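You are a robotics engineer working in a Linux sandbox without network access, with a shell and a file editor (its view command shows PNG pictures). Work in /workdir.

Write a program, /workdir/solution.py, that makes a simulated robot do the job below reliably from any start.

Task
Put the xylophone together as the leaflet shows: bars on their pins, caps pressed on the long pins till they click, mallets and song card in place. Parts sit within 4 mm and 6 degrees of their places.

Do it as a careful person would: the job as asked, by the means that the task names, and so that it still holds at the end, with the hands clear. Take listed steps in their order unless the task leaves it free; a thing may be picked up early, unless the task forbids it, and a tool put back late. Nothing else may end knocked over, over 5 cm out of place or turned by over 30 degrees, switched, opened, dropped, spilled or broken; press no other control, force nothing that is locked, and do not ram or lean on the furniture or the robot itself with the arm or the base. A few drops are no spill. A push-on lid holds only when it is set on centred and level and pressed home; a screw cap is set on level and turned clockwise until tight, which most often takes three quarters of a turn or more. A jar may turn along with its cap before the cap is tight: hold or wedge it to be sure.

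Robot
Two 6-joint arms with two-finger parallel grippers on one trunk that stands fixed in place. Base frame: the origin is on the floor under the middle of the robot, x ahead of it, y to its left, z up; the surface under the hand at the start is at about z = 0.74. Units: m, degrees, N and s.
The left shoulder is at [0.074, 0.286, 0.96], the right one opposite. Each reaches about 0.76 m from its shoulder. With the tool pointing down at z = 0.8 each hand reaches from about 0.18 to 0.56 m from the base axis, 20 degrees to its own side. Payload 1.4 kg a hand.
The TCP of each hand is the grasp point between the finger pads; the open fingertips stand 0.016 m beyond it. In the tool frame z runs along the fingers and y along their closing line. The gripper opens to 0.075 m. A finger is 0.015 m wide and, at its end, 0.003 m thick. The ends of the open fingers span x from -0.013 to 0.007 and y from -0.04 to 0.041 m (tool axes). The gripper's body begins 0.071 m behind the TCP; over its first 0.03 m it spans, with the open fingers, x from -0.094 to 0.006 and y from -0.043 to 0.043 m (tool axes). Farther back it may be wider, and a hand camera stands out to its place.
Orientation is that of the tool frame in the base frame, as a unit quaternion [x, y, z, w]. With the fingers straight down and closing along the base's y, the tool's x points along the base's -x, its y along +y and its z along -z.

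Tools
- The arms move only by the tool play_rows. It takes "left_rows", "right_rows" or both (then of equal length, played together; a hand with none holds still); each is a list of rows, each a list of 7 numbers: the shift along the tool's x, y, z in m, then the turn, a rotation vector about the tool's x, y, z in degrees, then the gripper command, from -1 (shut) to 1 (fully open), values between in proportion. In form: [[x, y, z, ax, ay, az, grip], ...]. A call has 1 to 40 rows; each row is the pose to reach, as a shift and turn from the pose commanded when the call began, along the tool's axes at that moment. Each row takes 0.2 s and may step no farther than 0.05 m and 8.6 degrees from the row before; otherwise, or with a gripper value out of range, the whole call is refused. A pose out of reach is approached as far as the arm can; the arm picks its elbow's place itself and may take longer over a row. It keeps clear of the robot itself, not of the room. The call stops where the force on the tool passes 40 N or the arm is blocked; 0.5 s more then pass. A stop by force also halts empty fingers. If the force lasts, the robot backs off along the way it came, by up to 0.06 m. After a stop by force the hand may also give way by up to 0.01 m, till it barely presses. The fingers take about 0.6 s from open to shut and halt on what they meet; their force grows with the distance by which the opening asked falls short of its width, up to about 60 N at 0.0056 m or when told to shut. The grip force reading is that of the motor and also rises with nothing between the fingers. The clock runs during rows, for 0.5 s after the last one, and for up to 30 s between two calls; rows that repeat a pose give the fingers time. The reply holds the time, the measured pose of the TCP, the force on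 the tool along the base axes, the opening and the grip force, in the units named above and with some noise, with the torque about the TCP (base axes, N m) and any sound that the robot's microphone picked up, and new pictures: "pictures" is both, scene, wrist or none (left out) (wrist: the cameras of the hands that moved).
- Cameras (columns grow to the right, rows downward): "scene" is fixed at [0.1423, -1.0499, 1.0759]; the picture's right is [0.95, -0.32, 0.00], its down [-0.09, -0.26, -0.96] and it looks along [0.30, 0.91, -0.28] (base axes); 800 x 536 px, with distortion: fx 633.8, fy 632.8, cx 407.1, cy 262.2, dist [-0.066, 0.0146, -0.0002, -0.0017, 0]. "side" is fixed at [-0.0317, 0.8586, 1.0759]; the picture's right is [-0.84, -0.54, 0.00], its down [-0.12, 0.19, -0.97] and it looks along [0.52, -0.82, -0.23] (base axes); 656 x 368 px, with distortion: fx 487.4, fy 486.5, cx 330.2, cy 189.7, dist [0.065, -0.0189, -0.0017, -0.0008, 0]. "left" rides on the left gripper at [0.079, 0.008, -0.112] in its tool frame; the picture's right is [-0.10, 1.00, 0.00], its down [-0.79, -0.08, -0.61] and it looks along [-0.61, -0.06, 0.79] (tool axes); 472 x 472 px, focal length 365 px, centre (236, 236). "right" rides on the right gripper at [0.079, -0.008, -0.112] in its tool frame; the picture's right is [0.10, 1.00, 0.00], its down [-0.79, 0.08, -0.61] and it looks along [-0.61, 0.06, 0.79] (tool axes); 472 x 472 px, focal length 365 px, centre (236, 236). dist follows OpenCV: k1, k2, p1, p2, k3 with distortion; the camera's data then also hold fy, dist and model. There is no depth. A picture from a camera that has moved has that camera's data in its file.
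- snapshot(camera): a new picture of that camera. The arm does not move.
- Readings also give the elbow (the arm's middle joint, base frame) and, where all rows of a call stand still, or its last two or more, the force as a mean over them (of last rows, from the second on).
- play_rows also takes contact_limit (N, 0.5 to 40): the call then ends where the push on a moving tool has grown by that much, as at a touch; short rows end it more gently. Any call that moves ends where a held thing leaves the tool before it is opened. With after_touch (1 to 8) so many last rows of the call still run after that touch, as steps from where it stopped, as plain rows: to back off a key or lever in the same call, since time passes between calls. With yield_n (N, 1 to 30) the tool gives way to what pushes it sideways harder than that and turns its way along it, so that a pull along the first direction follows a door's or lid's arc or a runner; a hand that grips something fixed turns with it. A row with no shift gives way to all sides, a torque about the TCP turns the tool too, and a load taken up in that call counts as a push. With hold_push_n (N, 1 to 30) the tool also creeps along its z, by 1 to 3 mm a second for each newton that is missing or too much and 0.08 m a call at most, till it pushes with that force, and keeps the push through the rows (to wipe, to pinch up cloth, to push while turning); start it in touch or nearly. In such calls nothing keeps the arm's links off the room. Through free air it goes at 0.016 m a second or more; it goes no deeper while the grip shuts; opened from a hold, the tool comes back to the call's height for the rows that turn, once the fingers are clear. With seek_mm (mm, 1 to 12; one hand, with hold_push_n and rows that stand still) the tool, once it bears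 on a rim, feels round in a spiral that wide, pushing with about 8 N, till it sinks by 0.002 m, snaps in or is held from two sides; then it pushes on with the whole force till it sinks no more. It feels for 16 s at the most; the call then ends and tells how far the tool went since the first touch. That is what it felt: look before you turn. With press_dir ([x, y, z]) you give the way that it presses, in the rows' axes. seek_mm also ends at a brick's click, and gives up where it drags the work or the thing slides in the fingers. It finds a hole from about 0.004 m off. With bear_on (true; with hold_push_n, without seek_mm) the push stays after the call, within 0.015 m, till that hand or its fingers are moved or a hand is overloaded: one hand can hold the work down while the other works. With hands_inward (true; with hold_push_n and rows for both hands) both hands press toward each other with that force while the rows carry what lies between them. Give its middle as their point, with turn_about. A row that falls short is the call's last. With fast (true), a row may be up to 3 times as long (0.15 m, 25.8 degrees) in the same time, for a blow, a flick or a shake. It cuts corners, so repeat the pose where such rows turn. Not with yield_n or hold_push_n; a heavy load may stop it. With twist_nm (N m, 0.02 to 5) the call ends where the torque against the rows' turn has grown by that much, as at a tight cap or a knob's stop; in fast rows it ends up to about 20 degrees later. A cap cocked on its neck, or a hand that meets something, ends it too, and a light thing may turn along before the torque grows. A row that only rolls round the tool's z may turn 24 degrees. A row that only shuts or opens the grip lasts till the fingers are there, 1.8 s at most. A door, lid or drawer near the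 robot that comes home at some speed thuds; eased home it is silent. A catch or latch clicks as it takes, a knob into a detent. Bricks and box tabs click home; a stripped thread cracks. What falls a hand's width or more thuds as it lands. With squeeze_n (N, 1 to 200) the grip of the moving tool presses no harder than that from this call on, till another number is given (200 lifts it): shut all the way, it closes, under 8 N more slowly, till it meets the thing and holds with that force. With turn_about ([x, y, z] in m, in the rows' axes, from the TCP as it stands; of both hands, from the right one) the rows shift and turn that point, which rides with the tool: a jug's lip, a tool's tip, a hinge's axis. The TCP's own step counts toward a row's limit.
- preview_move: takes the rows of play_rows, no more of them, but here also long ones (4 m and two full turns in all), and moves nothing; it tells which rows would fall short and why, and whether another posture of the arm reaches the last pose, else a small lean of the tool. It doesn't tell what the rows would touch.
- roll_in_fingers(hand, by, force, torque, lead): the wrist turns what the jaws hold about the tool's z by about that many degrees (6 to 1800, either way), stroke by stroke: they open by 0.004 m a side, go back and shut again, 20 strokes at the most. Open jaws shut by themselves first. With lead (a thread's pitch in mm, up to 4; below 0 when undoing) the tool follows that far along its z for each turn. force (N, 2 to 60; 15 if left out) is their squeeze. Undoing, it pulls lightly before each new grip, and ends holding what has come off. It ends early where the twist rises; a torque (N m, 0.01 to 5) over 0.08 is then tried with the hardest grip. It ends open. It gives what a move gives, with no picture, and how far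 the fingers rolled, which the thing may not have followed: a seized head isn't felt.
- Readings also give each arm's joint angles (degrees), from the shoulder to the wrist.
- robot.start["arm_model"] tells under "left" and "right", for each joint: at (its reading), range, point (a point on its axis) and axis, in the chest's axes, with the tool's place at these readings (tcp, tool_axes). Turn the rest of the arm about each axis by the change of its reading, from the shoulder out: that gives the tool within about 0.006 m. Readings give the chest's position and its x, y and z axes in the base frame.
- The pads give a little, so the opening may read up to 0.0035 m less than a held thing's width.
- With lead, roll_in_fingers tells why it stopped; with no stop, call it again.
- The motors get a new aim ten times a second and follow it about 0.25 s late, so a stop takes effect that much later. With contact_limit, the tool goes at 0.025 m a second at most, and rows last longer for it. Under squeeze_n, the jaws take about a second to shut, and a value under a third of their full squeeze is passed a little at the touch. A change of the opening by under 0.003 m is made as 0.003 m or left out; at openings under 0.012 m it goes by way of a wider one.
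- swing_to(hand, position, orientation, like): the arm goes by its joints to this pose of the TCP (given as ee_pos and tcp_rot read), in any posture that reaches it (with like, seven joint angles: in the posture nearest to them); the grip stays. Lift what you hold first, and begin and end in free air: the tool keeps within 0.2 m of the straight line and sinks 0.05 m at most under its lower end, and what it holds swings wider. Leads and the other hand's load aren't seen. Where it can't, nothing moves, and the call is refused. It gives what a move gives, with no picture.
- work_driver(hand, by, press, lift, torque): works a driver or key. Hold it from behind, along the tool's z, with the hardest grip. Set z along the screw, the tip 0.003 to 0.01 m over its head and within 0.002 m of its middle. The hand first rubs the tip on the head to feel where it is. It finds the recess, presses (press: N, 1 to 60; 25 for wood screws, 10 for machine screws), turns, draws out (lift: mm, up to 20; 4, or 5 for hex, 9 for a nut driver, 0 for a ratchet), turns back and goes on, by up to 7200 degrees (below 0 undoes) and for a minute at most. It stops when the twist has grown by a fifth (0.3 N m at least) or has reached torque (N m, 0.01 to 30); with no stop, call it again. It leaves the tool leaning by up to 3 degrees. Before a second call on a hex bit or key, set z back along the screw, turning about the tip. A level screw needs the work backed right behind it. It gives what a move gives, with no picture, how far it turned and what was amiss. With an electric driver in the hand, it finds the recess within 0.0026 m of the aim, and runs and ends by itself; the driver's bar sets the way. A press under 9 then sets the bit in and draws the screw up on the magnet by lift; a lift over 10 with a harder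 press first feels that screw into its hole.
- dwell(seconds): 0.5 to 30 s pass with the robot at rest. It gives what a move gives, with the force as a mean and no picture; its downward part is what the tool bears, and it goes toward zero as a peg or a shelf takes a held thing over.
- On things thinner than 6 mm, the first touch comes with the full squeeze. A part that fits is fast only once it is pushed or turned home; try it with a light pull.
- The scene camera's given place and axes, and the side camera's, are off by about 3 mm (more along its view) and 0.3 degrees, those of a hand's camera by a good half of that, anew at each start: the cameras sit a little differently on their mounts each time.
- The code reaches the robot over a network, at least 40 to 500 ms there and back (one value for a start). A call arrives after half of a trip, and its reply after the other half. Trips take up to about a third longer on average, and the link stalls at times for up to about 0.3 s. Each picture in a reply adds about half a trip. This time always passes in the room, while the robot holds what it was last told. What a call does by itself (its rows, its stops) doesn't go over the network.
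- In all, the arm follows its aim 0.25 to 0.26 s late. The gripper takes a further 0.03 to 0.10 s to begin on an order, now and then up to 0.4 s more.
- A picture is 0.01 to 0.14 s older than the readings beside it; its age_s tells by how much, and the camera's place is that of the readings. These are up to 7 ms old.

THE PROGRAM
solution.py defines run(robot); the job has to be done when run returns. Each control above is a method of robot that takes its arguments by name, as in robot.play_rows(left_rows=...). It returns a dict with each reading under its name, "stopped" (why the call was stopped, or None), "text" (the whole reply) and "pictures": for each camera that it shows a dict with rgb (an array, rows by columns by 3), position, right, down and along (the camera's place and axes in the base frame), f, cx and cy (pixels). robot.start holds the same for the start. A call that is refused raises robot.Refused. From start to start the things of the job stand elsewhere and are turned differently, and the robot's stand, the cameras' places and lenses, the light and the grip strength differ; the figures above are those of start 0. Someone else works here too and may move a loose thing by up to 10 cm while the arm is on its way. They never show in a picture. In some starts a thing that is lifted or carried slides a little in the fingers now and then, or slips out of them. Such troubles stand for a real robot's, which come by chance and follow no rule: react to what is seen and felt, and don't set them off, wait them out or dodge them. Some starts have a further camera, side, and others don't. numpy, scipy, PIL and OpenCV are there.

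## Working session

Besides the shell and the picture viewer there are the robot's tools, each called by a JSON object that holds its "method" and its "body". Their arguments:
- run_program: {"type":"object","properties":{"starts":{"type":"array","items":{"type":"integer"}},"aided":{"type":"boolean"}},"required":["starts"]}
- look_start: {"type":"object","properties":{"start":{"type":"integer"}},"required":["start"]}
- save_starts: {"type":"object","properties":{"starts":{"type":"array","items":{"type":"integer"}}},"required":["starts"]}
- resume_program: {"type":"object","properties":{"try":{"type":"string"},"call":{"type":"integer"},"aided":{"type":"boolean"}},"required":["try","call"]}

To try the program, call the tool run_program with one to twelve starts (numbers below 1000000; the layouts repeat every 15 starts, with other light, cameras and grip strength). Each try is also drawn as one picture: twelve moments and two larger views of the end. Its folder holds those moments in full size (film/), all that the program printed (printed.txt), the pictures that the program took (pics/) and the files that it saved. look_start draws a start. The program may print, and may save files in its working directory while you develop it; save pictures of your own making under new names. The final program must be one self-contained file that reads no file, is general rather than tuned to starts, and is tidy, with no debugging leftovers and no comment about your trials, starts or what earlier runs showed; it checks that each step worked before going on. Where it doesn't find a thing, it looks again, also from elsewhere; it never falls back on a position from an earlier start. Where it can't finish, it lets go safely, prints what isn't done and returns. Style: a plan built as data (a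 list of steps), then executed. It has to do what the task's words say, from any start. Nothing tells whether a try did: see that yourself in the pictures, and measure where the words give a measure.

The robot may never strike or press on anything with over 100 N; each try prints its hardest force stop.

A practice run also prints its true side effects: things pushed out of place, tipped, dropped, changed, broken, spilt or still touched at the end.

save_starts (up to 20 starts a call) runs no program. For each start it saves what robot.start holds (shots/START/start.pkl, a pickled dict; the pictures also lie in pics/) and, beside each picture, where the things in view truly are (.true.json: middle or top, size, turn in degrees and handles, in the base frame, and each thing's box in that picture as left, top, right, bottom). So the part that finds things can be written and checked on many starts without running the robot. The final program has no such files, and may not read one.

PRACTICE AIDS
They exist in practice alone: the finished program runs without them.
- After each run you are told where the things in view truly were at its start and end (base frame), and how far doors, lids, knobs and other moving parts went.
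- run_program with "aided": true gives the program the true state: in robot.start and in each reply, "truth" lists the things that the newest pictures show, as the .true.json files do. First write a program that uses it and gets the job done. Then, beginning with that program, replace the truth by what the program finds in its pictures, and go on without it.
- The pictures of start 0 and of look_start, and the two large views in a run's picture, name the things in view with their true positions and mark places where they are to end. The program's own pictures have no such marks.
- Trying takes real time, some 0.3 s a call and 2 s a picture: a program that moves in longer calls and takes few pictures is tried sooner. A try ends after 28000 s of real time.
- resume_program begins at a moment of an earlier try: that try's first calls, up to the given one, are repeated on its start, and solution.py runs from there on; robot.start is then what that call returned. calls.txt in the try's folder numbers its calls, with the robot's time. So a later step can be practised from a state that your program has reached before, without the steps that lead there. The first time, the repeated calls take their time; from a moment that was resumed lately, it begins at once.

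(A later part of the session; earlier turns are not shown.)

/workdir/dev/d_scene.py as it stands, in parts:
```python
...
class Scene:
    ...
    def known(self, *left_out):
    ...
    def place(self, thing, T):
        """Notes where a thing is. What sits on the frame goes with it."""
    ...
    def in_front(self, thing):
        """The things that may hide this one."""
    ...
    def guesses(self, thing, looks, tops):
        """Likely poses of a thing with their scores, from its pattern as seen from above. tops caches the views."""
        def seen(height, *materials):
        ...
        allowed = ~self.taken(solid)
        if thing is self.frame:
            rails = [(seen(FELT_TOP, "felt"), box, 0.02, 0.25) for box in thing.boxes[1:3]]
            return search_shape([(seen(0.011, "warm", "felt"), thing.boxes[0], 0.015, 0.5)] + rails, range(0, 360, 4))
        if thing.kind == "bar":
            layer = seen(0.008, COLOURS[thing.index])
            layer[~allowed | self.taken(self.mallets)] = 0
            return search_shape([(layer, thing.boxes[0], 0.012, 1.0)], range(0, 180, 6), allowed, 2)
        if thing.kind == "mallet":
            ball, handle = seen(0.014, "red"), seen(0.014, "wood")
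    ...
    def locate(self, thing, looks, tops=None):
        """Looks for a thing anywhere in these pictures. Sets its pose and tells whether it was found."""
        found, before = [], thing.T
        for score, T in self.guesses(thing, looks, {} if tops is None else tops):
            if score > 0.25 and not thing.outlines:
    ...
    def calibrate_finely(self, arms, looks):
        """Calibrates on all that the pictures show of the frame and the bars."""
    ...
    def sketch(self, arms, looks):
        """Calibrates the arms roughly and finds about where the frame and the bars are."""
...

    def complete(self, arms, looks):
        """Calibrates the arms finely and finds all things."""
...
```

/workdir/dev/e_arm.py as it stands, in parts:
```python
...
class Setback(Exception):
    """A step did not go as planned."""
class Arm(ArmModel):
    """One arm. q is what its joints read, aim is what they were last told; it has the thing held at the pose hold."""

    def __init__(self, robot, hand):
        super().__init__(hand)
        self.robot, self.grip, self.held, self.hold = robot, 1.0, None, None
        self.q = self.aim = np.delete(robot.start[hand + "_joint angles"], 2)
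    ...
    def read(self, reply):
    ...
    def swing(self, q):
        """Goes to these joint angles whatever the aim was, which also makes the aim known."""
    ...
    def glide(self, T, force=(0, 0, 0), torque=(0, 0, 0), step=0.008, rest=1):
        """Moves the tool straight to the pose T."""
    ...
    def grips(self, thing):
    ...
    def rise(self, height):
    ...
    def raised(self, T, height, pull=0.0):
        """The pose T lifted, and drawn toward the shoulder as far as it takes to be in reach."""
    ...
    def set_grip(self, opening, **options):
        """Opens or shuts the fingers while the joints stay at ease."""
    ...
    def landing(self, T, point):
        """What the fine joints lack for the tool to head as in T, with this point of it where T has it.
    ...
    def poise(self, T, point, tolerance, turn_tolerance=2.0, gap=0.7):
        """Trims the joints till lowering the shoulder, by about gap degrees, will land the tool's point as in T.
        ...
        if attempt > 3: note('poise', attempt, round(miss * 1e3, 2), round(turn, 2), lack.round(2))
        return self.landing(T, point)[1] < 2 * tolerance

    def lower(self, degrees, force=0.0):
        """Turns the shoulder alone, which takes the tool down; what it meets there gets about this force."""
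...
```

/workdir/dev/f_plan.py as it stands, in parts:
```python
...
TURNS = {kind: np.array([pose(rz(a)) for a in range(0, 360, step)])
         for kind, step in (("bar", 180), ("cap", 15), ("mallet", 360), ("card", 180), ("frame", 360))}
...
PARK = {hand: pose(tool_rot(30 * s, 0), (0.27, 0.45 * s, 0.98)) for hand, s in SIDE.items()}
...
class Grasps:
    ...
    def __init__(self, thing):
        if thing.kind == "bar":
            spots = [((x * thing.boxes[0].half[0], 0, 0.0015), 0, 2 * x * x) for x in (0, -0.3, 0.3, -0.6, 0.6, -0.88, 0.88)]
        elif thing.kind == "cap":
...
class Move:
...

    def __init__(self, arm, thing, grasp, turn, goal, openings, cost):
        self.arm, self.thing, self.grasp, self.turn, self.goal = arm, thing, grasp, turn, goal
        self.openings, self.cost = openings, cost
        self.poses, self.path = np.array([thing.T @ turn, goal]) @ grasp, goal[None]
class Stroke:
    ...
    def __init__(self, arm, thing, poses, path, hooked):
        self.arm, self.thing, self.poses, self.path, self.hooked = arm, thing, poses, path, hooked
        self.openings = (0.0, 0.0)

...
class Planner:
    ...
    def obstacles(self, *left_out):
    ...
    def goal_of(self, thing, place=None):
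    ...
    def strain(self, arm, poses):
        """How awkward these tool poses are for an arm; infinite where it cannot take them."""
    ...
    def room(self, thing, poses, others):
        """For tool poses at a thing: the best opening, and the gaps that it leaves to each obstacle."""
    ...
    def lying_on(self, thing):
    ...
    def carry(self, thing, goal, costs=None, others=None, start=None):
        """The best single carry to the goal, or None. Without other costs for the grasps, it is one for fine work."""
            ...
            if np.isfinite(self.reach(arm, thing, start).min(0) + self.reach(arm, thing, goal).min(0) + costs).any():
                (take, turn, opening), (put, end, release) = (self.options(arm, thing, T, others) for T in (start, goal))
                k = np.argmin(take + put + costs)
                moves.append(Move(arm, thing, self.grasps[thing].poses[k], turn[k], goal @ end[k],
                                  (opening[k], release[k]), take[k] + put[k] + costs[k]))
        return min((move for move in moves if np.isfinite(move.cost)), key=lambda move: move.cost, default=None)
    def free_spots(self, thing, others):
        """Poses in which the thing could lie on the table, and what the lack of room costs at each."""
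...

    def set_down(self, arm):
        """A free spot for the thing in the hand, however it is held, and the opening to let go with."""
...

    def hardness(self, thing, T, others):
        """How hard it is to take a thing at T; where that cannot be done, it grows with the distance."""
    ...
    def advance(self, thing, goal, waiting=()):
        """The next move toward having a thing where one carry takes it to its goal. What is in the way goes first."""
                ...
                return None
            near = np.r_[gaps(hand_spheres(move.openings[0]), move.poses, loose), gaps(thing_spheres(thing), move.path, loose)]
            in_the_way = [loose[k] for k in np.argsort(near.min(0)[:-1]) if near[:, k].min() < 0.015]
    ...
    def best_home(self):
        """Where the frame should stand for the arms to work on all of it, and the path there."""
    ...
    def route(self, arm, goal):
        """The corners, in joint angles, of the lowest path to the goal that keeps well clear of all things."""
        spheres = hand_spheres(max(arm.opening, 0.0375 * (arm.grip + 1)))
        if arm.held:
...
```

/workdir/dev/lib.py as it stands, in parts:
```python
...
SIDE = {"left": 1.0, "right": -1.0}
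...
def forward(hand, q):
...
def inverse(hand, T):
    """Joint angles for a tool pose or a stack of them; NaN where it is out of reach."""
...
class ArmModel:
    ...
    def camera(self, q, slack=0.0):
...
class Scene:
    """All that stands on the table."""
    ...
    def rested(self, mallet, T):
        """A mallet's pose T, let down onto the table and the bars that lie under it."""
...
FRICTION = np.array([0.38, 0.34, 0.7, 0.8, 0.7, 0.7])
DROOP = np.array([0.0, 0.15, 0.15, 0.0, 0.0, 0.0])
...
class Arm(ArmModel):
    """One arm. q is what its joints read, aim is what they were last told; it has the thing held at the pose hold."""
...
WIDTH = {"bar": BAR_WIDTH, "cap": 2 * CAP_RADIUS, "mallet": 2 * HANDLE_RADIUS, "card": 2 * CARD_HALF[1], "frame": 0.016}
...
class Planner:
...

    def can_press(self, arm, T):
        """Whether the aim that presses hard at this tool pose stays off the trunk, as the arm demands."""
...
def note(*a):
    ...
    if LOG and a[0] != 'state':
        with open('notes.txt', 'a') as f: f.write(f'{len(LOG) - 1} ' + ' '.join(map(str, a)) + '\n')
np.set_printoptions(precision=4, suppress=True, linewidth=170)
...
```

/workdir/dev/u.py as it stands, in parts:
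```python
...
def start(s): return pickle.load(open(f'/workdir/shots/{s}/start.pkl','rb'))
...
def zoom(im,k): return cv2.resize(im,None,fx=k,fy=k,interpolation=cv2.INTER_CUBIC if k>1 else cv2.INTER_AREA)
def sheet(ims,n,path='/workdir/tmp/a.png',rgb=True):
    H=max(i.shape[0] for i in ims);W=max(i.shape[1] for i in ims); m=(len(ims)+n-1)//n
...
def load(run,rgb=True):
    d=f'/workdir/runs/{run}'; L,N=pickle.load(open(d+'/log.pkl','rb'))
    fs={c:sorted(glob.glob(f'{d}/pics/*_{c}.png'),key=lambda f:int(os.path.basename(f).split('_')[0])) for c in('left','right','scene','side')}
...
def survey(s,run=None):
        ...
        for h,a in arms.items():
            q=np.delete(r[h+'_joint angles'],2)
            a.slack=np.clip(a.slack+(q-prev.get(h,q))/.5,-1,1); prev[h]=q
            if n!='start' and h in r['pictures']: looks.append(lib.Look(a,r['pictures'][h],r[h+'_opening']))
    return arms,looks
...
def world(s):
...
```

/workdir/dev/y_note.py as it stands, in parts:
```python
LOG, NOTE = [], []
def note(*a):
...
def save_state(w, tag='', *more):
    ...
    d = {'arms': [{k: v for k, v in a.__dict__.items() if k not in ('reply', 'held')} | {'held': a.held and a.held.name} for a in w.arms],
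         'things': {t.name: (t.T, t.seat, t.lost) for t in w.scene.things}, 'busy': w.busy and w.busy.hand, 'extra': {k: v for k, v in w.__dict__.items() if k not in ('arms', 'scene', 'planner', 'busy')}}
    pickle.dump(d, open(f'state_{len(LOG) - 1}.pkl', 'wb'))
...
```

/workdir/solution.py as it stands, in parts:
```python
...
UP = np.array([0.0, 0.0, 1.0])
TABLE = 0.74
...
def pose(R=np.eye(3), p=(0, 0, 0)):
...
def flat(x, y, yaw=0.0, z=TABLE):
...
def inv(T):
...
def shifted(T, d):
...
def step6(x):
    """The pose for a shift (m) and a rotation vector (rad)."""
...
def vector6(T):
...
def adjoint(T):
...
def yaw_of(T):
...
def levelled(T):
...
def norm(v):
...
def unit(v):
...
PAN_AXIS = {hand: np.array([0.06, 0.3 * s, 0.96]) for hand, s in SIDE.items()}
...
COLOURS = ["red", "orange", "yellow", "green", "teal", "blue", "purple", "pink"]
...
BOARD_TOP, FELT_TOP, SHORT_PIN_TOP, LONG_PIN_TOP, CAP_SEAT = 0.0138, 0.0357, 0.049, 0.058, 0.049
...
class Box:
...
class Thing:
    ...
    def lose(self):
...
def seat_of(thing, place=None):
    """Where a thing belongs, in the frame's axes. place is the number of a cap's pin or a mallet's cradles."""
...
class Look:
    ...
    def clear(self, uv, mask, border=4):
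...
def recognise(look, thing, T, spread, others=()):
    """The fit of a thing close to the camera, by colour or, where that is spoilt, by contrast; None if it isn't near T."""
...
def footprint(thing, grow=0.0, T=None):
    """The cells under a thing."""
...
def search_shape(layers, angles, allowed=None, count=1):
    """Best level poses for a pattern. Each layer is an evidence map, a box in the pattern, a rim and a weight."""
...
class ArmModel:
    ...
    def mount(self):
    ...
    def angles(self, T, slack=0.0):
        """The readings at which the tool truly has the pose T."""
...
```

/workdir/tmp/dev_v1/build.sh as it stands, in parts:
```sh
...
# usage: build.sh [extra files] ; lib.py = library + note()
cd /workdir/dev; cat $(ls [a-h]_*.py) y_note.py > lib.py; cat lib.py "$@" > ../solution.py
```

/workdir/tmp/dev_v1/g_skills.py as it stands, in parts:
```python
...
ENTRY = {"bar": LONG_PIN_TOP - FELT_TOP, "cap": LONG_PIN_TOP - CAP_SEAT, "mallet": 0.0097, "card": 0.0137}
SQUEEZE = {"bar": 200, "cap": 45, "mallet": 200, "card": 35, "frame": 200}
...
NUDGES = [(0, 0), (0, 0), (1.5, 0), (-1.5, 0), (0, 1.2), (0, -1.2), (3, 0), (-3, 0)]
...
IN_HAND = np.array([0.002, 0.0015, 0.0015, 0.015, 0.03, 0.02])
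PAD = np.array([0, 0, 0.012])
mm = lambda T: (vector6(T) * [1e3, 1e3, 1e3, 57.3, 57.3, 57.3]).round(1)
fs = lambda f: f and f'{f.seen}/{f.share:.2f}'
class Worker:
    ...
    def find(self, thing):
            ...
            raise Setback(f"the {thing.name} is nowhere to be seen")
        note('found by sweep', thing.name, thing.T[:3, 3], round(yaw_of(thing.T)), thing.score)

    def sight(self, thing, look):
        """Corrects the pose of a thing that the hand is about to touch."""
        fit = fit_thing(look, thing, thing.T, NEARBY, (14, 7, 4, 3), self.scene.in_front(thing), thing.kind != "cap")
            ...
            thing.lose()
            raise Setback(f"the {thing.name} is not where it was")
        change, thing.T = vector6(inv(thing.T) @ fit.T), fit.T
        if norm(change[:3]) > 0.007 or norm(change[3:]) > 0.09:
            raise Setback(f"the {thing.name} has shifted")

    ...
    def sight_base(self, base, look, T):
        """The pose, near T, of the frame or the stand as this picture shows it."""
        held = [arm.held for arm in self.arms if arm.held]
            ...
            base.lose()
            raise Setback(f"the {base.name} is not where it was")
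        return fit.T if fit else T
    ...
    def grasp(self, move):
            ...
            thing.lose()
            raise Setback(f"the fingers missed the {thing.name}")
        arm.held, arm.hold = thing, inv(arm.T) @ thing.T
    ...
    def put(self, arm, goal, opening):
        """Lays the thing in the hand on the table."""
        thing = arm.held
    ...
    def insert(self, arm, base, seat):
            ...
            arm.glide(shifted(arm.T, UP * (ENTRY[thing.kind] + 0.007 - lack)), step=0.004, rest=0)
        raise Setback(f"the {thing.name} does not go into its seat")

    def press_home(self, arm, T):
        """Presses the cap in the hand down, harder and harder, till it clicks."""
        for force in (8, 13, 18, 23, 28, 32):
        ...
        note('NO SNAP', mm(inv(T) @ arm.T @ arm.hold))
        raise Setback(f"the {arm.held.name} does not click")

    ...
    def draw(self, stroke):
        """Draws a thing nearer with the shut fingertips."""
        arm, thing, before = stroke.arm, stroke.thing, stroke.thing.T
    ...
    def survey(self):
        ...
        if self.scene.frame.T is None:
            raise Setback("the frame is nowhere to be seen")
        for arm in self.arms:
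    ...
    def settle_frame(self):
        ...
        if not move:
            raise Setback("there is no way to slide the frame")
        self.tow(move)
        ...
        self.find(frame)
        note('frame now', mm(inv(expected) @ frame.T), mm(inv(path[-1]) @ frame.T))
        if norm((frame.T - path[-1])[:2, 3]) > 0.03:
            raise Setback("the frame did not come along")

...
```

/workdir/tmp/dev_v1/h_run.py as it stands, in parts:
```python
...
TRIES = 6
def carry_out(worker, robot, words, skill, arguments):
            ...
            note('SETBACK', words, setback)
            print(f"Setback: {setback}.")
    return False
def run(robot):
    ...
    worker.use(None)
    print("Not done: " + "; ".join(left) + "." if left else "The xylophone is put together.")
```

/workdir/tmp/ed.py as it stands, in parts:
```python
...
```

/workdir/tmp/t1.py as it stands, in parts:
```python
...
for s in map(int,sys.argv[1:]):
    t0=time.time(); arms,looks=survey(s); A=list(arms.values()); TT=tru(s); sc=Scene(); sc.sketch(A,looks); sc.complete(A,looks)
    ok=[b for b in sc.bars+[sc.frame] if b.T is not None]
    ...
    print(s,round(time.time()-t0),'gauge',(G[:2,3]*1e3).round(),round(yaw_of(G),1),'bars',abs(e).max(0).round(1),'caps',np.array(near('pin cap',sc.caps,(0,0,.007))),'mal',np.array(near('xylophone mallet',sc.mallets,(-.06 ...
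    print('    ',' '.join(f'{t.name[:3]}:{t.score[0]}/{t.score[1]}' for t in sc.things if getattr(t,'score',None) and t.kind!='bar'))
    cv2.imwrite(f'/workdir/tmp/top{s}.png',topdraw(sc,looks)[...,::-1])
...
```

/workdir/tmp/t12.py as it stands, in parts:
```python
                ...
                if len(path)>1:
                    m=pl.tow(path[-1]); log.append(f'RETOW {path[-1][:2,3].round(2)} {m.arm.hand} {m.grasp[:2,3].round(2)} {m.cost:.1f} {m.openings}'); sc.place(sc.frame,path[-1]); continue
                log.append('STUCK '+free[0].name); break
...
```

```bash
cd /workdir; cat > tmp/e1.py <<'E'
import sys; sys.path.insert(0,'/workdir/tmp')
from ed import *
# planner
sub('f_plan.py','''goal, openings, cost):''','''goal, opening, cost):''')
sub('f_plan.py','self.openings, self.cost = openings, cost','self.opening, self.cost = opening, cost')
sub('f_plan.py','self.openings = (0.0, 0.0)','self.opening = 0.0')
sub('f_plan.py','(put, end, release) =','(put, end, _) =')
sub('f_plan.py','''goal @ end[k],
                                  (opening[k], release[k]), take''','''goal @ end[k], opening[k],
                                  take''')
sub('f_plan.py','move.openings[0]','move.opening')
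between('f_plan.py','    def set_down(self','    def hardness','''    def suits(self, arm, goals):
        """For each of these poses, whether the thing in the hand can be brought there as it is held."""
        poses = goals @ inv(arm.hold)
        return np.isfinite(self.strain(arm, poses)) & (self.room(arm.held, poses, self.obstacles(arm.held))[1].min(1) > 0.001)

    def set_down(self, arm):
        """A free spot for the thing in the hand, however it is held."""
        thing = arm.held
        spots, cramp = self.free_spots(thing, self.obstacles(thing))
        spots, cramp = (spots[:, None] @ TURNS[thing.kind]).reshape(-1, 4, 4), np.repeat(cramp, len(TURNS[thing.kind]))
        poses = spots @ inv(arm.hold)
        best = spots[np.argsort(self.strain(arm, poses) + cramp + 5 * norm((poses - arm.T)[:, :2, 3]))[:200]]
        return best[np.argmax(self.suits(arm, best))]

''')
# scene
between('d_scene.py','''        if thing is self.frame:
            rails''','''        if thing.kind == "bar":
            layer''','''        if thing is self.frame:
            bars = [bar for bar in self.bars if bar.seat is not None]
            layers = [(seen(0.011, "warm", "felt", *(COLOURS[bar.index] for bar in bars)), thing.boxes[0], 0.015, 0.5)]
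            layers += [(seen(FELT_TOP, "felt"), box, 0.02, 0.25) for box in thing.boxes[1:3]]
            layers += [(seen(0.045, COLOURS[bar.index]), Box(bar.seat[:3, 3], bar.boxes[0].half, 90), 0.012, 0.2)
                       for bar in bars[:1] + bars[-1:]]
            return search_shape(layers, range(0, 360, 4) if thing.T is None else yaw_of(thing.T) + np.arange(-60, 61, 4))
''')
sub('d_scene.py','''        found, before = [], thing.T
        for score, T in self.guesses(thing, looks, {} if tops is None else tops):''','''        found, before, tops = [], thing.T, {} if tops is None else tops
        if thing is self.card:
            self.locate(self.stand, looks, tops)
        for score, T in self.guesses(thing, looks, tops):''')
between('d_scene.py','    def complete(self',None,'''    def locate_all(self, looks):
        """Finds anew all things that do not sit on the frame."""
        things = [t for t in (self.frame, self.leaflet, *self.mallets, *self.bars, self.rack, self.card, *self.caps)
                  if t.seat is None]
        tops = {}
        for thing in things:
            thing.lost |= thing.kind in ("cap", "mallet")
        for thing in things:
            self.locate(thing, looks, tops)
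''')
sub('e_arm.py','''it has the thing held at the pose hold."""''','''it has the thing held at the pose hold.

    first_hold is how the thing was taken, or how it came to rest after it slid.
    """''')
sub('e_arm.py','''self.robot, self.grip, self.held, self.hold = robot, 1.0, None, None''','''self.robot, self.grip, self.held, self.hold, self.first_hold = robot, 1.0, None, None, None''')
sub('e_arm.py','''        return self.landing(T, point)[1] < 2 * tolerance
''','')

sub('g_skills.py','''PAD = np.array''','''SLID = np.array([0.005, 0.0015, 0.005, 0.03, 0.2, 0.03])
PAD = np.array''')
sub('g_skills.py','''fs = lambda f: f and f'{f.seen}/{f.share:.2f}\'''','''fs = lambda f: f and f'{f.seen}/{f.share:.2f}{"" if f.by_colour else "c"}({f.fine[0]}/{f.fine[1]})'  # dev''')
sub('g_skills.py','''57.3]).round(1)
''','''57.3]).round(1)  # dev
''')
sub('g_skills.py','''        self.busy = None
''','''        self.busy, self.move = None, None
''')
between('g_skills.py','    def find(self',None,'''    def find(self, thing):
        """Looks for a lost thing round where it last was, and then everywhere. Tells whether it was found."""
        looks = []
        if thing.T is not None:
            near = np.r_[thing.T[:2, 3], TABLE]
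            for arm in sorted(self.arms, key=lambda arm: norm(PAN_AXIS[arm.hand] - near)):
                looks += self.look_at(arm, near, (0.28, 0.36, 0.44), 3)
                if looks and self.scene.locate(thing, looks):
                    note('found', thing.name, thing.T[:3, 3], round(yaw_of(thing.T)), thing.score)
                    return True
        if not self.scene.locate(thing, looks + self.sweep()) and thing.loose:
            thing.T = None
        note('found by sweep' if not thing.lost else 'NOT FOUND', thing.name, thing.T is not None and thing.T[:3, 3], thing.score)
        return not thing.lost

    def sight(self, thing, look):
        """Corrects the pose of a thing that the hand is about to touch."""
        fit = recognise(look, thing, thing.T, NEARBY, self.scene.in_front(thing))
        note('sight', thing.name, fs(fit), fit and mm(inv(thing.T) @ fit.T))
        if not fit:
            thing.lose()
            raise Setback(f"the {thing.name} is not where it was")
        change = vector6(inv(thing.T) @ fit.T)
        self.scene.place(thing, fit.T)
        if norm(change[:3]) > 0.007 or norm(change[3:]) > 0.09:
            raise Setback(f"the {thing.name} has shifted")

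    def sight_held(self, arm, look, goal):
        """Corrects the pose of the thing in the hand, and makes sure that it can still be brought to the goal."""
        thing, tool, A = arm.held, look.camera @ inv(arm.mount()), adjoint(inv(arm.first_hold) @ pose(p=PAD))
        if not arm.grips(thing):
            raise Setback(f"the {thing.name} has slipped out")
        firm, slid = (recognise(look, thing, tool @ arm.first_hold, A @ np.diag(s ** 2) @ A.T) for s in (IN_HAND, SLID))
        note('held', thing.name, *[x for f in (firm, slid) for x in (fs(f), f and mm(pose(p=-PAD) @ inv(tool) @ f.T @ inv(arm.first_hold) @ pose(p=PAD)))])
        if slid and slid.share > 0.1 + (firm.share if firm else 0.5):
            arm.hold = arm.first_hold = inv(tool) @ slid.T
            note('SLID', thing.name)
            if not self.planner.suits(arm, goal[None])[0]:
                raise Setback(f"the {thing.name} has slid too far in the fingers")
        elif firm:
            arm.hold = inv(tool) @ firm.T
        thing.T = tool @ arm.hold

    def sight_base(self, base, look, T):
        """The pose, near T, of the frame or the stand as this picture shows it."""
        held = [arm.held for arm in self.arms if arm.held]
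        fit = fit_thing(look, base, T, FRAME_NEARBY, (10, 5, 3, 2), self.scene.in_front(base) + held)
        note('base', fs(fit), fit and mm(inv(T) @ fit.T))
        if not fit or fit.share < 0.4:
            base.lose()
            raise Setback(f"the {base.name} is not where it was")
        return fit.T

    def offsets(self, thing, looks):
        """How far the middle of a seated part lies from its place, and how it is turned, in each picture that shows it."""
        found, middle = [], thing.boxes[-1].T
        for look in looks:
            T = self.sight_base(self.scene.frame, look, self.scene.frame.T) @ thing.seat
            fit = recognise(look, thing, T, NEARBY, self.scene.in_front(thing))
            note('SEATED', thing.name, fs(fit), fit and mm(inv(T @ middle) @ fit.T @ middle))
            found += [vector6(inv(T @ middle) @ fit.T @ middle)] if fit else []
        return found

    def inspect(self, thing):
        """Looks whether a part lies in its seat. One that does not is loose again."""
        def in_place(offset):
            return norm(offset[:3]) < 0.003 and norm(offset[3:]) < 0.09

        arm, middle = self.busy or self.arms[0], thing.boxes[-1].T
        found = self.offsets(thing, [arm.look()]) if thing.kind == "bar" else []
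        if not (found and in_place(found[0])):
            found += self.offsets(thing, self.look_at(arm, (thing.T @ middle)[:3, 3], (0.21, 0.25), 3))
        if not found and thing.kind != "bar": return note('UNSEEN', thing.name)  # dev
        if not found:
            thing.lose()
            raise Setback(f"the {thing.name} is not in its seat")
        if not in_place(np.median(found, 0)):
            thing.T, thing.seat = thing.T @ middle @ step6(np.median(found, 0)) @ inv(middle), None
            raise Setback(f"the {thing.name} does not lie right in its seat")

    # Handling things

    def grasp(self, move):
        arm, thing, self.move = move.arm, move.thing, move
        note('GRASP', thing.name, arm.hand, thing.T[:3, 3], 'tilt', round(np.degrees(np.arccos(-move.poses[0][2, 2]))), 'cost', round(move.cost, 1), 'to', move.goal[:3, 3])
        self.use(arm)
        arm.grip = move.opening / 0.0375 - 1
        self.travel(arm, arm.raised(move.poses[0], 0.05))
        self.sight(thing, arm.look())
        thing.T = thing.T @ move.turn
        goal = thing.T @ move.grasp
        arm.glide(shifted(goal, UP * 0.025), rest=0)
        arm.glide(shifted(goal, UP * 0.006), step=0.005)
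        arm.poise(goal, PAD, 0.0015)
        arm.lower(arm.landing(goal, PAD)[0][1])
        arm.set_grip(0, squeeze_n=SQUEEZE[thing.kind])
        note('shut', arm.opening, mm(inv(goal) @ arm.T))
        if not arm.grips(thing):
            arm.set_grip(move.opening)
            thing.lose()
            raise Setback(f"the fingers missed the {thing.name}")
        arm.held, arm.hold = thing, inv(arm.T) @ thing.T
        arm.first_hold = arm.hold

    def take(self, move):
        self.grasp(move)
        self.sight_held(move.arm, move.arm.look(), move.goal)
        move.arm.rise(0.05)

    def release(self, arm):
        """Eases off, opens the fingers as far as there is room, and lifts the hand."""
        opening = self.planner.room(arm.held, arm.T[None], self.planner.obstacles(arm.held))[0][0]
        arm.set_grip(0)
        arm.set_grip(opening)
        arm.held = None
        arm.rise(0.05)

    def put(self, arm, goal):
        """Lays the thing in the hand on the table."""
        thing = arm.held
        self.travel(arm, arm.raised(goal @ inv(arm.hold), 0.03))
        self.sight_held(arm, arm.look(), goal)
        arm.glide(shifted(goal, UP * 0.005) @ inv(arm.hold), step=0.006, rest=0)
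        arm.glide(goal @ inv(arm.hold), (0, 0, -2.5), step=0.003)
        note('PUT', thing.name, mm(inv(goal) @ arm.T @ arm.hold))
        thing.T = shifted(goal, (arm.T @ arm.hold - goal)[:3, 3] * (1, 1, 0))
        self.release(arm)

    def line_up(self, arm, base, F, seat, nudge):
        """Looks and trims in turn till the thing in the hand will land on its seat. Gives the base's pose as seen."""
        turn_tolerance = 3.0 if arm.held.kind == "cap" else 0.5
        for _ in range(4):
            look = arm.look()
            self.sight_held(arm, look, F @ seat)
            F = self.sight_base(base, look, F)
            T = shifted(F @ seat, UP * ENTRY[arm.held.kind] + nudge) @ inv(arm.hold)
            lack, miss, turn, _ = arm.landing(T, arm.hold[:3, 3])
            note('line', round(miss * 1e3, 2), round(turn, 2), round(lack[1], 2))
            if miss < 0.0009 and turn < 1.4 * turn_tolerance and lack[1] > 0.1:
                break
            arm.poise(T, arm.hold[:3, 3], 0.0006, turn_tolerance)
        arm.lower(arm.landing(T, arm.hold[:3, 3])[0][1] + 0.5, 1)
        return F

    def insert(self, arm, base, seat):
        """Lowers the thing in the hand into its seat on the base, gently at first. Gives the base's pose as seen."""
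        thing, F, depth = arm.held, levelled(base.T), ENTRY[arm.held.kind]
        self.travel(arm, arm.raised(F @ seat @ inv(arm.hold), depth + 0.025))
        look = arm.look()
        self.sight_held(arm, look, F @ seat)
        F = self.sight_base(base, look, F)
        for along, across in NUDGES:
            arm.glide(shifted(F @ seat, UP * (depth + 0.007)) @ inv(arm.hold), step=0.005)
            heading = unit(-arm.T[:3, 0] * (1, 1, 0))
            nudge = 0.001 * (along * heading + across * np.cross(UP, heading))
            F = self.line_up(arm, base, F, seat, nudge)
            note('lowered', mm(inv(F @ seat) @ arm.T @ arm.hold))
            for height, force in ((depth - 0.007, 1.5), (0, 3)):
                arm.glide(shifted(F @ seat, UP * height + nudge) @ inv(arm.hold), (0, 0, -force), step=0.003, rest=2)
                lack = (inv(F @ seat) @ arm.T @ arm.hold)[2, 3]
                note('TRY', thing.name, (along, across), force, mm(inv(F @ seat) @ arm.T @ arm.hold))
                if lack > max(height + 0.0035, 0.0055):
                    break
            else:
                return F
            note('MISS', thing.name); arm.look()  # dev
            arm.glide(shifted(arm.T, UP * (depth + 0.007 - lack)), step=0.004, rest=0)
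        raise Setback(f"the {thing.name} does not go into its seat")

    def press_home(self, arm, T):
        """Presses the cap in the hand down, harder and harder, till it clicks."""
        with suppress(Setback):
            for force in PRESSES:
                if "snap" not in arm.heard:
                    arm.glide(T @ inv(arm.hold), (0, 0, -force), step=0.003, rest=2)
                    note('press', force, arm.heard, mm(inv(T) @ arm.T @ arm.hold))
        if "snap" not in arm.heard:
            raise Setback(f"the {arm.held.name} does not click")

    def seat(self, move):
        """Puts the thing in the hand into its place on the frame."""
        arm, thing, frame = move.arm, move.thing, self.scene.frame
        seat, arm.heard = inv(frame.T) @ move.goal, ""
        F = self.insert(arm, frame, seat)
        if thing.kind == "cap":
            self.press_home(arm, F @ seat)
        thing.seat = seat
        self.scene.place(frame, levelled(F))
        self.release(arm)

    def draw(self, stroke):
        """Draws a thing nearer with the shut fingertips."""
        arm, thing, before, self.move = stroke.arm, stroke.thing, stroke.thing.T, stroke
        note('STROKE', thing.name, arm.hand, 'hook' if stroke.hooked else 'press', thing.T[:3, 3], round(yaw_of(thing.T)), '->', stroke.path[-1][:3, 3], round(yaw_of(stroke.path[-1])))
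        self.use(arm)
        arm.grip = -1.0
        self.travel(arm, arm.raised(stroke.poses[0], 0.045))
        self.sight(thing, arm.look())
        poses, press = [shifted(T, (thing.T - before)[:3, 3]) for T in stroke.poses], 2.5 if stroke.hooked else 4.5
        arm.glide(shifted(poses[0], UP * 0.02), rest=0)
        arm.glide(shifted(poses[0], UP * 0.004), step=0.004)
        arm.glide(poses[0], (0, 0, -press), step=0.002)
        note('down', mm(inv(poses[0]) @ arm.T), (arm.T - poses[0])[:3, 3])
        thing.T = stroke.path[-1]
        thing.lose()
        for before, T in zip(poses, poses[1:]):
            arm.glide(T, press * (0.7 * unit((T - before)[:3, 3]) - UP), step=0.005, rest=0)
        note('end', (arm.T - poses[-1])[:3, 3])
        arm.rise(0.05)
        self.find(thing)

    def tow(self, move):
        """Slides the frame over the table, and finds it again."""
        arm, frame = move.arm, move.thing
        self.grasp(move)
        goal = move.goal @ inv(arm.hold)
        pull = 6 * unit((goal - arm.T)[:3, 3] * (1, 1, 0))
        for _ in range(3):
            arm.glide(goal, pull, np.cross((move.goal - goal)[:3, 3], pull) * UP)
            lag = (goal - arm.T)[:3, 3] * (1, 1, 0)
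            note('towed', pull, mm(inv(move.goal) @ arm.T @ arm.hold))
            if lag @ unit(pull) < 0.008:
                break
            pull += 150 * lag
        self.scene.place(frame, levelled(arm.T @ arm.hold))
        frame.lose()
        self.release(arm)
        if not self.find(frame) or norm((frame.T - move.goal)[:2, 3]) > 0.03:
            raise Setback("the frame did not come along")
        note('frame now', mm(inv(move.goal) @ frame.T))

    def make_way(self, wishes):
        """Makes one move toward one of these wishes, each a thing and its goal. Tells whether there was one."""
        move = next(filter(None, (self.planner.advance(thing, goal) for thing, goal in wishes)), None)
        if isinstance(move, Stroke):
            self.draw(move)
        elif move:
            self.take(move)
            self.put(move.arm, move.goal)
        return move is not None

    # After a setback

    def back_off(self):
        """Lets go of what is not to be lifted or has slipped out, and lifts the hand clear."""
        arm, scene = self.busy, self.scene
        thing = arm.held
        if thing:
            arm.set_grip(0)
        if thing and (thing is scene.frame or thing.seat is not None or not arm.grips(thing)):
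            if thing.seat is None:
                scene.place(thing, levelled(arm.T @ arm.hold))
                thing.lose()
                note('LET GO', thing.name, (arm.T @ arm.hold)[:3, 3], arm.opening)
            arm.held = None
            arm.set_grip(arm.opening + 0.016)
        if arm.T[2, 3] < TABLE + 0.11:
            arm.rise(0.05)

    def empty_hands(self):
        scene = self.scene
        for arm in self.arms:
            if arm.held is scene.card:
                self.insert(arm, scene.stand, flat(0, 0, 180 * (arm.T[:3, 0] @ scene.stand.T[:3, 0] > 0), 0.006))
                self.release(arm)
            elif arm.held:
                self.put(arm, self.planner.set_down(arm))

    def recover(self, thorough):
        """Gets the hands free and finds what is lost. To be thorough, it looks over the whole table again."""
        scene = self.scene
        self.planner.shunned += [self.move] * (self.move is not None)
        self.move = None
        if self.busy:
            self.back_off()
        if thorough:
            scene.locate_all(self.sweep())
        for thing in scene.known():
            if thing.lost and not self.find(thing) and thing is scene.frame:
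                raise Setback("the frame is nowhere to be seen")
        self.empty_hands()

    # The steps of the plan

    def survey(self):
        for arm in self.arms[::-1]:
            arm.swing(arm.angles(PARK[arm.hand]))
        looks, scene = self.sweep(), self.scene
        scene.sketch(self.arms, looks)
        if scene.frame.lost:
            raise Setback("the frame is nowhere to be seen")
        for arm in self.arms:
            looks += self.look_at(arm, scene.frame.T[:3, 3], (0.27, 0.34, 0.42), 6)
        scene.calibrate_finely(self.arms, looks)
        scene.locate_all(looks)
        note('missing', [t.name for t in scene.things if t.lost])

    def settle_frame(self):
        """Clears a way and slides the frame to where the arms reach its free places. Tells whether it had to."""
        scene, planner, frame = self.scene, self.planner, self.scene.frame
        path = planner.best_home()
        note('HOME', frame.T[:3, 3], round(yaw_of(frame.T)), path[-1][:3, 3])
        if len(path) == 1:
            return False
        way = np.any([footprint(frame, 0.018, T) for T in path], 0)
        planner.home, planner.reserved = path[-1], way
        try:
            for _ in range(20):
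                lying = [t for t in scene.known() if t.loose and (footprint(t) & way & ~footprint(frame, 0.018)).any()]
                if not self.make_way([(thing, planner.goal_of(thing)) for thing in lying]):
                    break
        finally:
            planner.home, planner.reserved = None, np.zeros_like(way)
        move = not lying and planner.tow(path[-1])
        if not move:
            raise Setback("there is no way to slide the frame")
        self.tow(move)
        return True

    def install(self, kind, place):
        """Brings a part of this kind to the place with this number, and checks that it sits there."""
        planner = self.planner
        parts = [t for t in self.scene.parts if t.kind == kind and (kind != "bar" or t.index == place)]
        for _ in range(14):
            for part in parts:
                if part.seat is not None and norm((part.seat - seat_of(part, place))[:3, 3]) < 0.01:
                    return kind == "cap" or self.inspect(part)
            free = [t for t in parts if t.seat is None]
            if all(t.lost for t in free) and not self.find(free[0]):
                raise Setback(f"the {free[0].name} is nowhere to be seen")
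            wishes = [(t, planner.goal_of(t, place)) for t in free if not t.lost]
            moves = [planner.carry(t, goal) for t, goal in wishes if not planner.lying_on(t)]
            if any(moves):
                move = min(filter(None, moves), key=lambda move: move.cost)
                self.take(move)
                self.seat(move)
            elif not self.make_way(wishes) and not self.settle_frame():
                break
        raise Setback(f"there is no way to bring a {kind} to its place")
''')
sub('g_skills.py','''# Offsets in mm''','''PRESSES = (8, 13, 18, 23, 28, 32)
# Offsets in mm''')
between('h_run.py','TRIES = 6',None,'''TRIES = 9


def carry_out(worker, robot, words, skill, arguments):
    """Tries a step till it works, and tells whether it did."""
    worker.planner.shunned = []
    for attempt in range(TRIES):
        try:
            if attempt:
                worker.recover(thorough=attempt % 3 == 0)
            skill(worker, *arguments)
            return True
        except (Setback, robot.Refused) as setback:
            note('SETBACK', words, setback)
            print(f"Setback: {setback}.")
    return False


def run(robot):
    worker, steps = Worker(robot), list(PLAN)
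    while steps and carry_out(worker, robot, *steps[0]):
        save_state(worker, steps[0][0])  # dev
        steps.pop(0)
    save_state(worker, 'end')  # dev
    carry_out(worker, robot, "take the hands away", Worker.withdraw, ())
    print("Not done: " + "; ".join(words for words, _, _ in steps) + "." if steps else "The xylophone is put together.")
''')
s=open('/workdir/dev/g_skills.py').read()
s+='''
    def withdraw(self):
        if self.busy:
            self.back_off()
        self.empty_hands()
        self.use(None)
'''
open('/workdir/dev/g_skills.py','w').write(s)
E
python3 tmp/e1.py
cat > dev/z_log.py <<'E'


# ---- development only
import pickle, time, gzip
class Logged:
    def __init__(s, robot):
        s.robot, s.start, s.Refused, s.log = robot, robot.start, robot.Refused, LOG
        s.keep('start', {}, robot.start)
    def keep(s, name, kw, r):
        r = dict(r); r['pictures'] = {c: {k: v for k, v in p.items() if k != 'rgb'} for c, p in (r.get('pictures') or {}).items()}
        t = r.get('text', ''); r['text'] = '\n'.join(l for l in t.split('\n') if not l.startswith(('left_', 'right_', 'chest', 'clock')) and 'joints allow' not in l)
        kw = {k: np.float32(v) if k.endswith('_rows') else v for k, v in kw.items()}
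        s.log.append((name, kw, r, time.process_time()))
        if r.get('stopped') or (r.get('heard') and r['heard'] != 'snap'): note('EVENT', r.get('stopped'), r.get('heard'))
    def __getattr__(s, name):
        def call(**kw):
            r = getattr(s.robot, name)(**kw); s.keep(name, kw, r); return r
        return call
_run, _print, _fit = run, print, fit_thing
def print(*a):
    if not str(a[0]).startswith('Setback'): _print(str(a[0])[:100])
def fit_thing(look, thing, T, spread, reaches=(10, 5, 3), others=(), by_colour=True):
    if reaches in ((14, 7, 4, 3), (10, 5, 3, 2)) or thing.kind == 'cap' and reaches == (3, 2):
        NOTE.append((len(LOG) - 1, 'fit', thing.name, T, spread, {o.name: o.T for o in others}, look.camera, look.q, look.slack))
    return _fit(look, thing, T, spread, reaches, others, by_colour)
def run(robot):
    R = Logged(robot)
    try: _run(R)
    except Exception:
        import traceback; note('CRASH', traceback.format_exc()); _print('CRASH', traceback.format_exc()[-300:])
    finally:
        with gzip.open('log.pkl.gz', 'wb') as f: pickle.dump((R.log, NOTE), f)
E
python3 - <<'E'
import sys; sys.path.insert(0,'/workdir/tmp')
from ed import *
sub('u.py',"L,N=pickle.load(open(d+'/log.pkl','rb'))","import gzip; L,N=pickle.load(gzip.open(d+'/log.pkl.gz') if os.path.exists(d+'/log.pkl.gz') else open(d+'/log.pkl','rb'))")
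sub('y_note.py',"('arms', 'scene', 'planner', 'busy')","('arms', 'scene', 'planner', 'busy', 'move')")
s=open('/workdir/tmp/t1.py').read().replace("sc.complete(A,looks)","sc.calibrate_finely(A,looks); sc.locate_all(looks)")
s='\n'.join(l for l in s.split('\n') if 't.score[0]' not in l)
open('/workdir/tmp/t1.py','w').write(s)
s=open('/workdir/tmp/t12.py').read().replace("m.openings","m.opening")
open('/workdir/tmp/t12.py','w').write(s)
E
cd dev; ./build.sh z_log.py; cd ..; python3 -m pyflakes solution.py 2>&1 | head; (python3 tmp/t1.py 0 1 2 3 4 5 6 7 > tmp/o1.txt 2>&1 &  python3 tmp/t1.py 8 9 10 11 12 13 14 > tmp/o2.txt 2>&1; wait); cat tmp/o1.txt tmp/o2.txt
```

```text
python3.13: No module named pyflakes
0 25 gauge [2. 1.] 0.2 bars [1.2 1.2 0.5] caps [0.7 1.  0.5 0.7] mal [1.6 1. ] card 1.1 missing []
1 24 gauge [-9. -1.] -0.2 bars [1.  2.8 0.5] caps [1.9 1.3 1.7 1.8] mal [2.5 3. ] card 1.1 missing []
2 27 gauge [-10.  -3.] -0.5 bars [1.4 1.4 0.5] caps [0.3 0.9 1.  1.2] mal [0.6 1.6] card 1.8 missing []
3 27 gauge [ 1. -1.] 0.2 bars [1.1 2.4 0.4] caps [0.9 1.8 1.4 3.2] mal [1.5 1.6] card 1.1 missing []
4 23 gauge [12. -2.] 0.1 bars [1.4 2.2 0.4] caps [2.1 1.4 1.5 0.8] mal [1.1 2. ] card 3.0 missing []
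5 19 gauge [ 4. -0.] -0.1 bars [1.1 2.  0.5] caps [1.2 2.3 1.4 1.6] mal [1.8 1.1] card 2.0 missing []
6 18 gauge [-2. -2.] -0.1 bars [1.9 1.8 0.5] caps [0.6 2.1 1.6 1. ] mal [1.3 1.1] card 3.2 missing []
7 18 gauge [3. 1.] 0.1 bars [1.7 1.5 0.5] caps [0.9 2.  0.7 1.8] mal [1.3 1.5] card 0.8 missing []
8 25 gauge [12. -2.] 0.1 bars [0.8 1.4 0.5] caps [2.1 1.5 2.5 0.6] mal [1.4 0.9] card 1.5 missing []
9 24 gauge [-3. -1.] 0.5 bars [0.8 0.8 0.6] caps [1.8 0.4 1.1 2. ] mal [2.6 0.6] card 0.7 missing []
10 27 gauge [-4. -1.] -0.1 bars [1.  2.3 0.5] caps [1.1 0.7 1.7 0.7] mal [1.2 1.5] card 1.3 missing []
11 28 gauge [-1. -2.] 0.5 bars [0.9 1.9 0.6] caps [1.2 1.9 2.  1.2] mal [1.7 1.6] card 1.9 missing []
12 23 gauge [-6. -0.] 0.1 bars [0.6 1.2 0.7] caps [0.6 0.6 0.3 0.3] mal [0.6 0.9] card 1.5 missing []
13 18 gauge [7. 2.] 0.2 bars [0.8 1.5 0.4] caps [0.9 1.  1.  1.2] mal [1.8 1. ] card 2.1 missing []
14 18 gauge [-14.   1.] 0.2 bars [1.2 1.9 0.5] caps [1.4 1.3 1.8 0.3] mal [1.3 1.4] card 1.1 missing []
```

```bash
cd /workdir; cat > tmp/fake.py <<'E'
"""kinematic smoke test of the skills, with stubbed vision and random troubles"""
import sys,time,os; sys.path.insert(0,'/workdir/dev')
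from u import *; import lib; from lib import *
os.chdir('/tmp')
s=int(sys.argv[1]); P=float(sys.argv[2]); rng=np.random.default_rng(s)
class Fake:
    class Refused(Exception): pass
    def __init__(f):
        f.start=start(0); f.q={h:np.delete(f.start[h+'_joint angles'],2) for h in SIDE}; f.aim=dict(f.q); f.op={h:.075 for h in SIDE}; f.heard=None; f.w=None; f.n=0; f.has={h:0 for h in SIDE}
    def reply(f,stopped=None):
        r={'stopped':stopped,'text':'','heard':f.heard,'clock':f.n}; f.heard=None; f.n+=1; lib.LOG.append(0)
        for h in SIDE: r[h+'_joint angles']=np.insert(f.q[h],2,0); r[h+'_ee_pos']=forward(h,f.q[h])[:3,3]; r[h+'_opening']=f.op[h]
        return r
    def go(f,h,a):
        assert np.isfinite(a).all(); f.aim[h]=a; f.q[h]=np.clip(f.q[h],a+DROOP-FRICTION,a+DROOP+FRICTION)
    def swing_to(f,hand,position,orientation,like): f.go(hand,np.delete(like,2)); return f.reply()
    def play_rows(f,left_rows=None,right_rows=None,**kw):
        h='left' if left_rows else 'right'; rows=np.array(left_rows or right_rows); T0=forward(h,f.aim[h])
        d=np.diff(np.r_[np.zeros((1,7)),rows],axis=0); assert norm(d[:,:3]).max()<.05 and len(rows)<=40 and np.abs(rows[:,6]).max()<=1
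        for r in rows: f.go(h,inverse(h,T0@step6(np.r_[r[:3],np.radians(r[3:6])])))
        if 'squeeze_n' in kw: f.has[h]=WIDTH[f.w.move.thing.kind]*(rng.random()>P*3)
        if rows[-1,6]>-1: f.has[h]=0
        stop=None
        if f.has[h] and 'squeeze_n' not in kw and rng.random()<P: f.has[h]=0; stop='slipped'
        f.op[h]=max(f.has[h],.0375*(rows[-1,6]+1)); return f.reply(stop)
F=Fake()
class L:
    def __init__(l,arm): l.camera=arm.camera(arm.q,arm.slack); l.arm=arm
Arm.look=lambda a:L(a)
af=Arm.aim_for
def aim_for(a,q,way=0.0,force=(0,0,0),torque=(0,0,0)):
    if force[2]<-15 and sys._getframe(1).f_code.co_name!='can_press' and rng.random()>.3: F.heard='snap'
    return af(a,q,way,force if sys._getframe(1).f_code.co_name=='can_press' else (0,0,0))
Arm.aim_for=aim_for
class Ft:
    def __init__(f,T,sh=.9): f.T,f.share,f.seen,f.by_colour,f.fine=T,sh,50,True,(1,1)
lib.recognise=lambda look,t,T,sp,o=():None if rng.random()<P*2 else Ft(T)
lib.fit_thing=lambda look,t,T,*a:None if rng.random()<P/3 else Ft(T)
sc0,arms0=world(s); TR={t.name:t.T for t in sc0.things}
def locate(sc,t,looks,tops=None):
    T=t.T
    if T is None or t.kind not in('frame','fixture') and (footprint(t)&footprint(sc.frame,.02)).any() or t.kind=='card': T=TR[t.name]
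    if t.kind=='mallet': T=sc.rested(t,T)
    sc.place(t,T); t.lost=False; t.score=[]; return True
Scene.locate=locate
def sketch(sc,arms,looks):
    for a,b in zip(arms,arms0): a.errors=b.errors
    for t in sc.things: t.T=TR[t.name]; t.lost=False
Scene.sketch=sketch; Scene.calibrate_finely=lambda *a:None
W=Worker.__init__
def init(w,r): W(w,r); F.w=w
Worker.__init__=init
lib.save_state=lambda *a:None
t0=time.time(); open('notes.txt','w'); lib.run(F); print(s,F.n,round(time.time()-t0))
E
(python3 tmp/fake.py 4 0 > tmp/o1.txt 2>&1 &  python3 tmp/fake.py 9 0.01 > tmp/o2.txt 2>&1; wait); tail -20 tmp/o1.txt; tail -30 tmp/o2.txt
```

```text
Setback: the red bar does not go into its seat.
Setback: the red bar does not go into its seat.
Setback: the red bar does not go into its seat.
Setback: the left arm finds no free path.
Setback: the left arm finds no free path.
Setback: the left arm finds no free path.
Setback: the left arm finds no free path.
Setback: the left arm finds no free path.
Setback: the left arm finds no free path.
Setback: the left arm finds no free path.
Setback: the left arm finds no free path.
Setback: the left arm finds no free path.
Setback: the left arm finds no free path.
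Setback: the left arm finds no free path.
Setback: the left arm finds no free path.
Setback: the left arm finds no free path.
Setback: the left arm finds no free path.
Setback: the left arm finds no free path.
Not done: put the red bar on its pins; put the orange bar on its pins; put the yellow bar on its pins; put the green bar on its pins; put the teal bar on its pins; put the blue bar on its pins; put the purple bar on its pins; put the pink bar on its pins; press a cap on the red bar's long pin; press a cap on the orange bar's long pin; press a cap on the yellow bar's long pin; press a cap on the green bar's long pin; press a cap on the teal bar's long pin; press a cap on the blue bar's long pin; press a cap on the purple bar's long pin; press a cap on the pink bar's long pin; lay the first mallet in its cradles; lay the second mallet in its cradles; stand the song card in its slot.
4 472 8
Setback: the fingers missed the cap 2.
Setback: the left arm was stopped: slipped.
Setback: the red bar does not go into its seat.
Setback: the left arm was stopped: slipped.
Setback: the frame is not where it was.
Setback: the red bar does not go into its seat.
Setback: the left arm was stopped: slipped.
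Setback: the left arm was stopped: slipped.
Setback: the red bar does not go into its seat.
Setback: the red bar does not go into its seat.
Not done: put the red bar on its pins; put the orange bar on its pins; put the yellow bar on its pins; put the green bar on its pins; put the teal bar on its pins; put the blue bar on its pins; put the purple bar on its pins; put the pink bar on its pins; press a cap on the red bar's long pin; press a cap on the orange bar's long pin; press a cap on the yellow bar's long pin; press a cap on the green bar's long pin; press a cap on the teal bar's long pin; press a cap on the blue bar's long pin; press a cap on the purple bar's long pin; press a cap on the pink bar's long pin; lay the first mallet in its cradles; lay the second mallet in its cradles; stand the song card in its slot.
9 655 12
```

```bash
cd /workdir; python3 tmp/fake.py 4 0 >/dev/null; grep -v "held\|base" /tmp/notes.txt | sed -n 1,24p | cut -c1-150; grep -v "held\|base" /tmp/notes.txt | grep -B8 -m1 "free path" | cut -c1-150
```

```text
46 missing []
46 HOME [0.5138 0.2482 0.74  ] 180 [0.41 0.24 0.74]
46 GRASP cap 3 left [0.2732 0.372  0.7401] tilt 10 cost 0.2 to [0.29 0.45 0.74]
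49 sight cap 3 50/0.90(1/1) [0. 0. 0. 0. 0. 0.]
54 shut 0.015 [ 0.7  1.7  1.8 -0.8  0.3  0.2]
58 PUT cap 3 [ 0.7 -0.3 -0.8  0.2  0.   0.1]
61 GRASP frame left [0.5138 0.2482 0.74  ] tilt 0 cost 0.2 to [0.41 0.24 0.74]
62 sight frame 50/0.90(1/1) [0. 0. 0. 0. 0. 0.]
68 poise 4 0.1 0.07 [-0.    0.4   0.   -0.02  0.   -0.07]
70 shut 0.016 [ 2.6  0.2  4.8 -0.3  1.  -0.1]
71 towed [-5.9812 -0.4746  0.    ] [-1.9  0.4  3.1 -0.   0.5 -0.3]
78 found frame [0.4118 0.2396 0.74  ] 179 []
78 frame now [-1.9  0.4  0.   0.   0.  -0.3]
78 GRASP red bar left [0.5229 0.5205 0.74  ] tilt 20 cost 0.9 to [0.5517 0.223  0.7757]
80 sight red bar 50/0.90(1/1) [0. 0. 0. 0. 0. 0.]
91 poise 9 0.49 0.2 [-0.06  0.42  0.   -0.04  0.    0.15]
93 shut 0.024 [ 6.3 -2.5  8.1  0.5  1.2  0. ]
96 line 2.79 0.26 1.96
105 poise 9 0.23 0.09 [ 0.    0.41  0.   -0.04  0.   -0.09]
105 line 0.23 0.09 0.41
106 lowered [-0.6 -5.9  5.6 -2.3  0.4  0.1]
107 TRY red bar (0, 0) 1.5 [ 0.3  3.  24.8  1.1  0.1  0.1]
107 MISS red bar
109 line 2.29 0.08 -0.31
426 MISS red bar
428 line 3.72 0.15 -0.32
436 poise 8 0.33 0.1 [-0.02  0.25  0.   -0.04  0.   -0.12]
436 line 0.33 0.1 0.25
437 lowered [-3.8 -6.   5.4 -2.4  0.6  0.1]
438 TRY red bar (-3, 0) 1.5 [-2.4  3.  25.2  1.1  0.   0.1]
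438 MISS red bar
439 SETBACK put the red bar on its pins the red bar does not go into its seat
457 SETBACK put the red bar on its pins the left arm finds no free path
```

```bash
cd /workdir; sed -i 's/f.q\[h\]=np.clip(f.q\[h\],a+DROOP-FRICTION,a+DROOP+FRICTION)/fr=FRICTION+0.1*SHOULDER*np.abs(gravity_torque(h,a)); f.q[h]=np.clip(f.q[h],a+DROOP-fr,a+DROOP+fr)/' tmp/fake.py;  (python3 tmp/fake.py 4 0 > tmp/o1.txt 2>&1 ;  python3 tmp/fake.py 9 0.01 > tmp/o2.txt 2>&1); tail -20 tmp/o1.txt | cut -c1-200; tail -30 tmp/o2.txt | cut -c1-200
```

```text
The xylophone is put together.
4 484 12
Setback: the fingers missed the cap 2.
Setback: there is no way to bring a bar to its place.
Setback: there is no way to bring a bar to its place.
Setback: there is no way to bring a bar to its place.
Setback: there is no way to bring a bar to its place.
Setback: there is no way to bring a bar to its place.
Setback: there is no way to bring a bar to its place.
Setback: there is no way to bring a bar to its place.
Setback: there is no way to bring a bar to its place.
Setback: there is no way to bring a bar to its place.
Not done: put the orange bar on its pins; put the yellow bar on its pins; put the green bar on its pins; put the teal bar on its pins; put the blue bar on its pins; put the purple bar on its pins; put
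9 178 144
```

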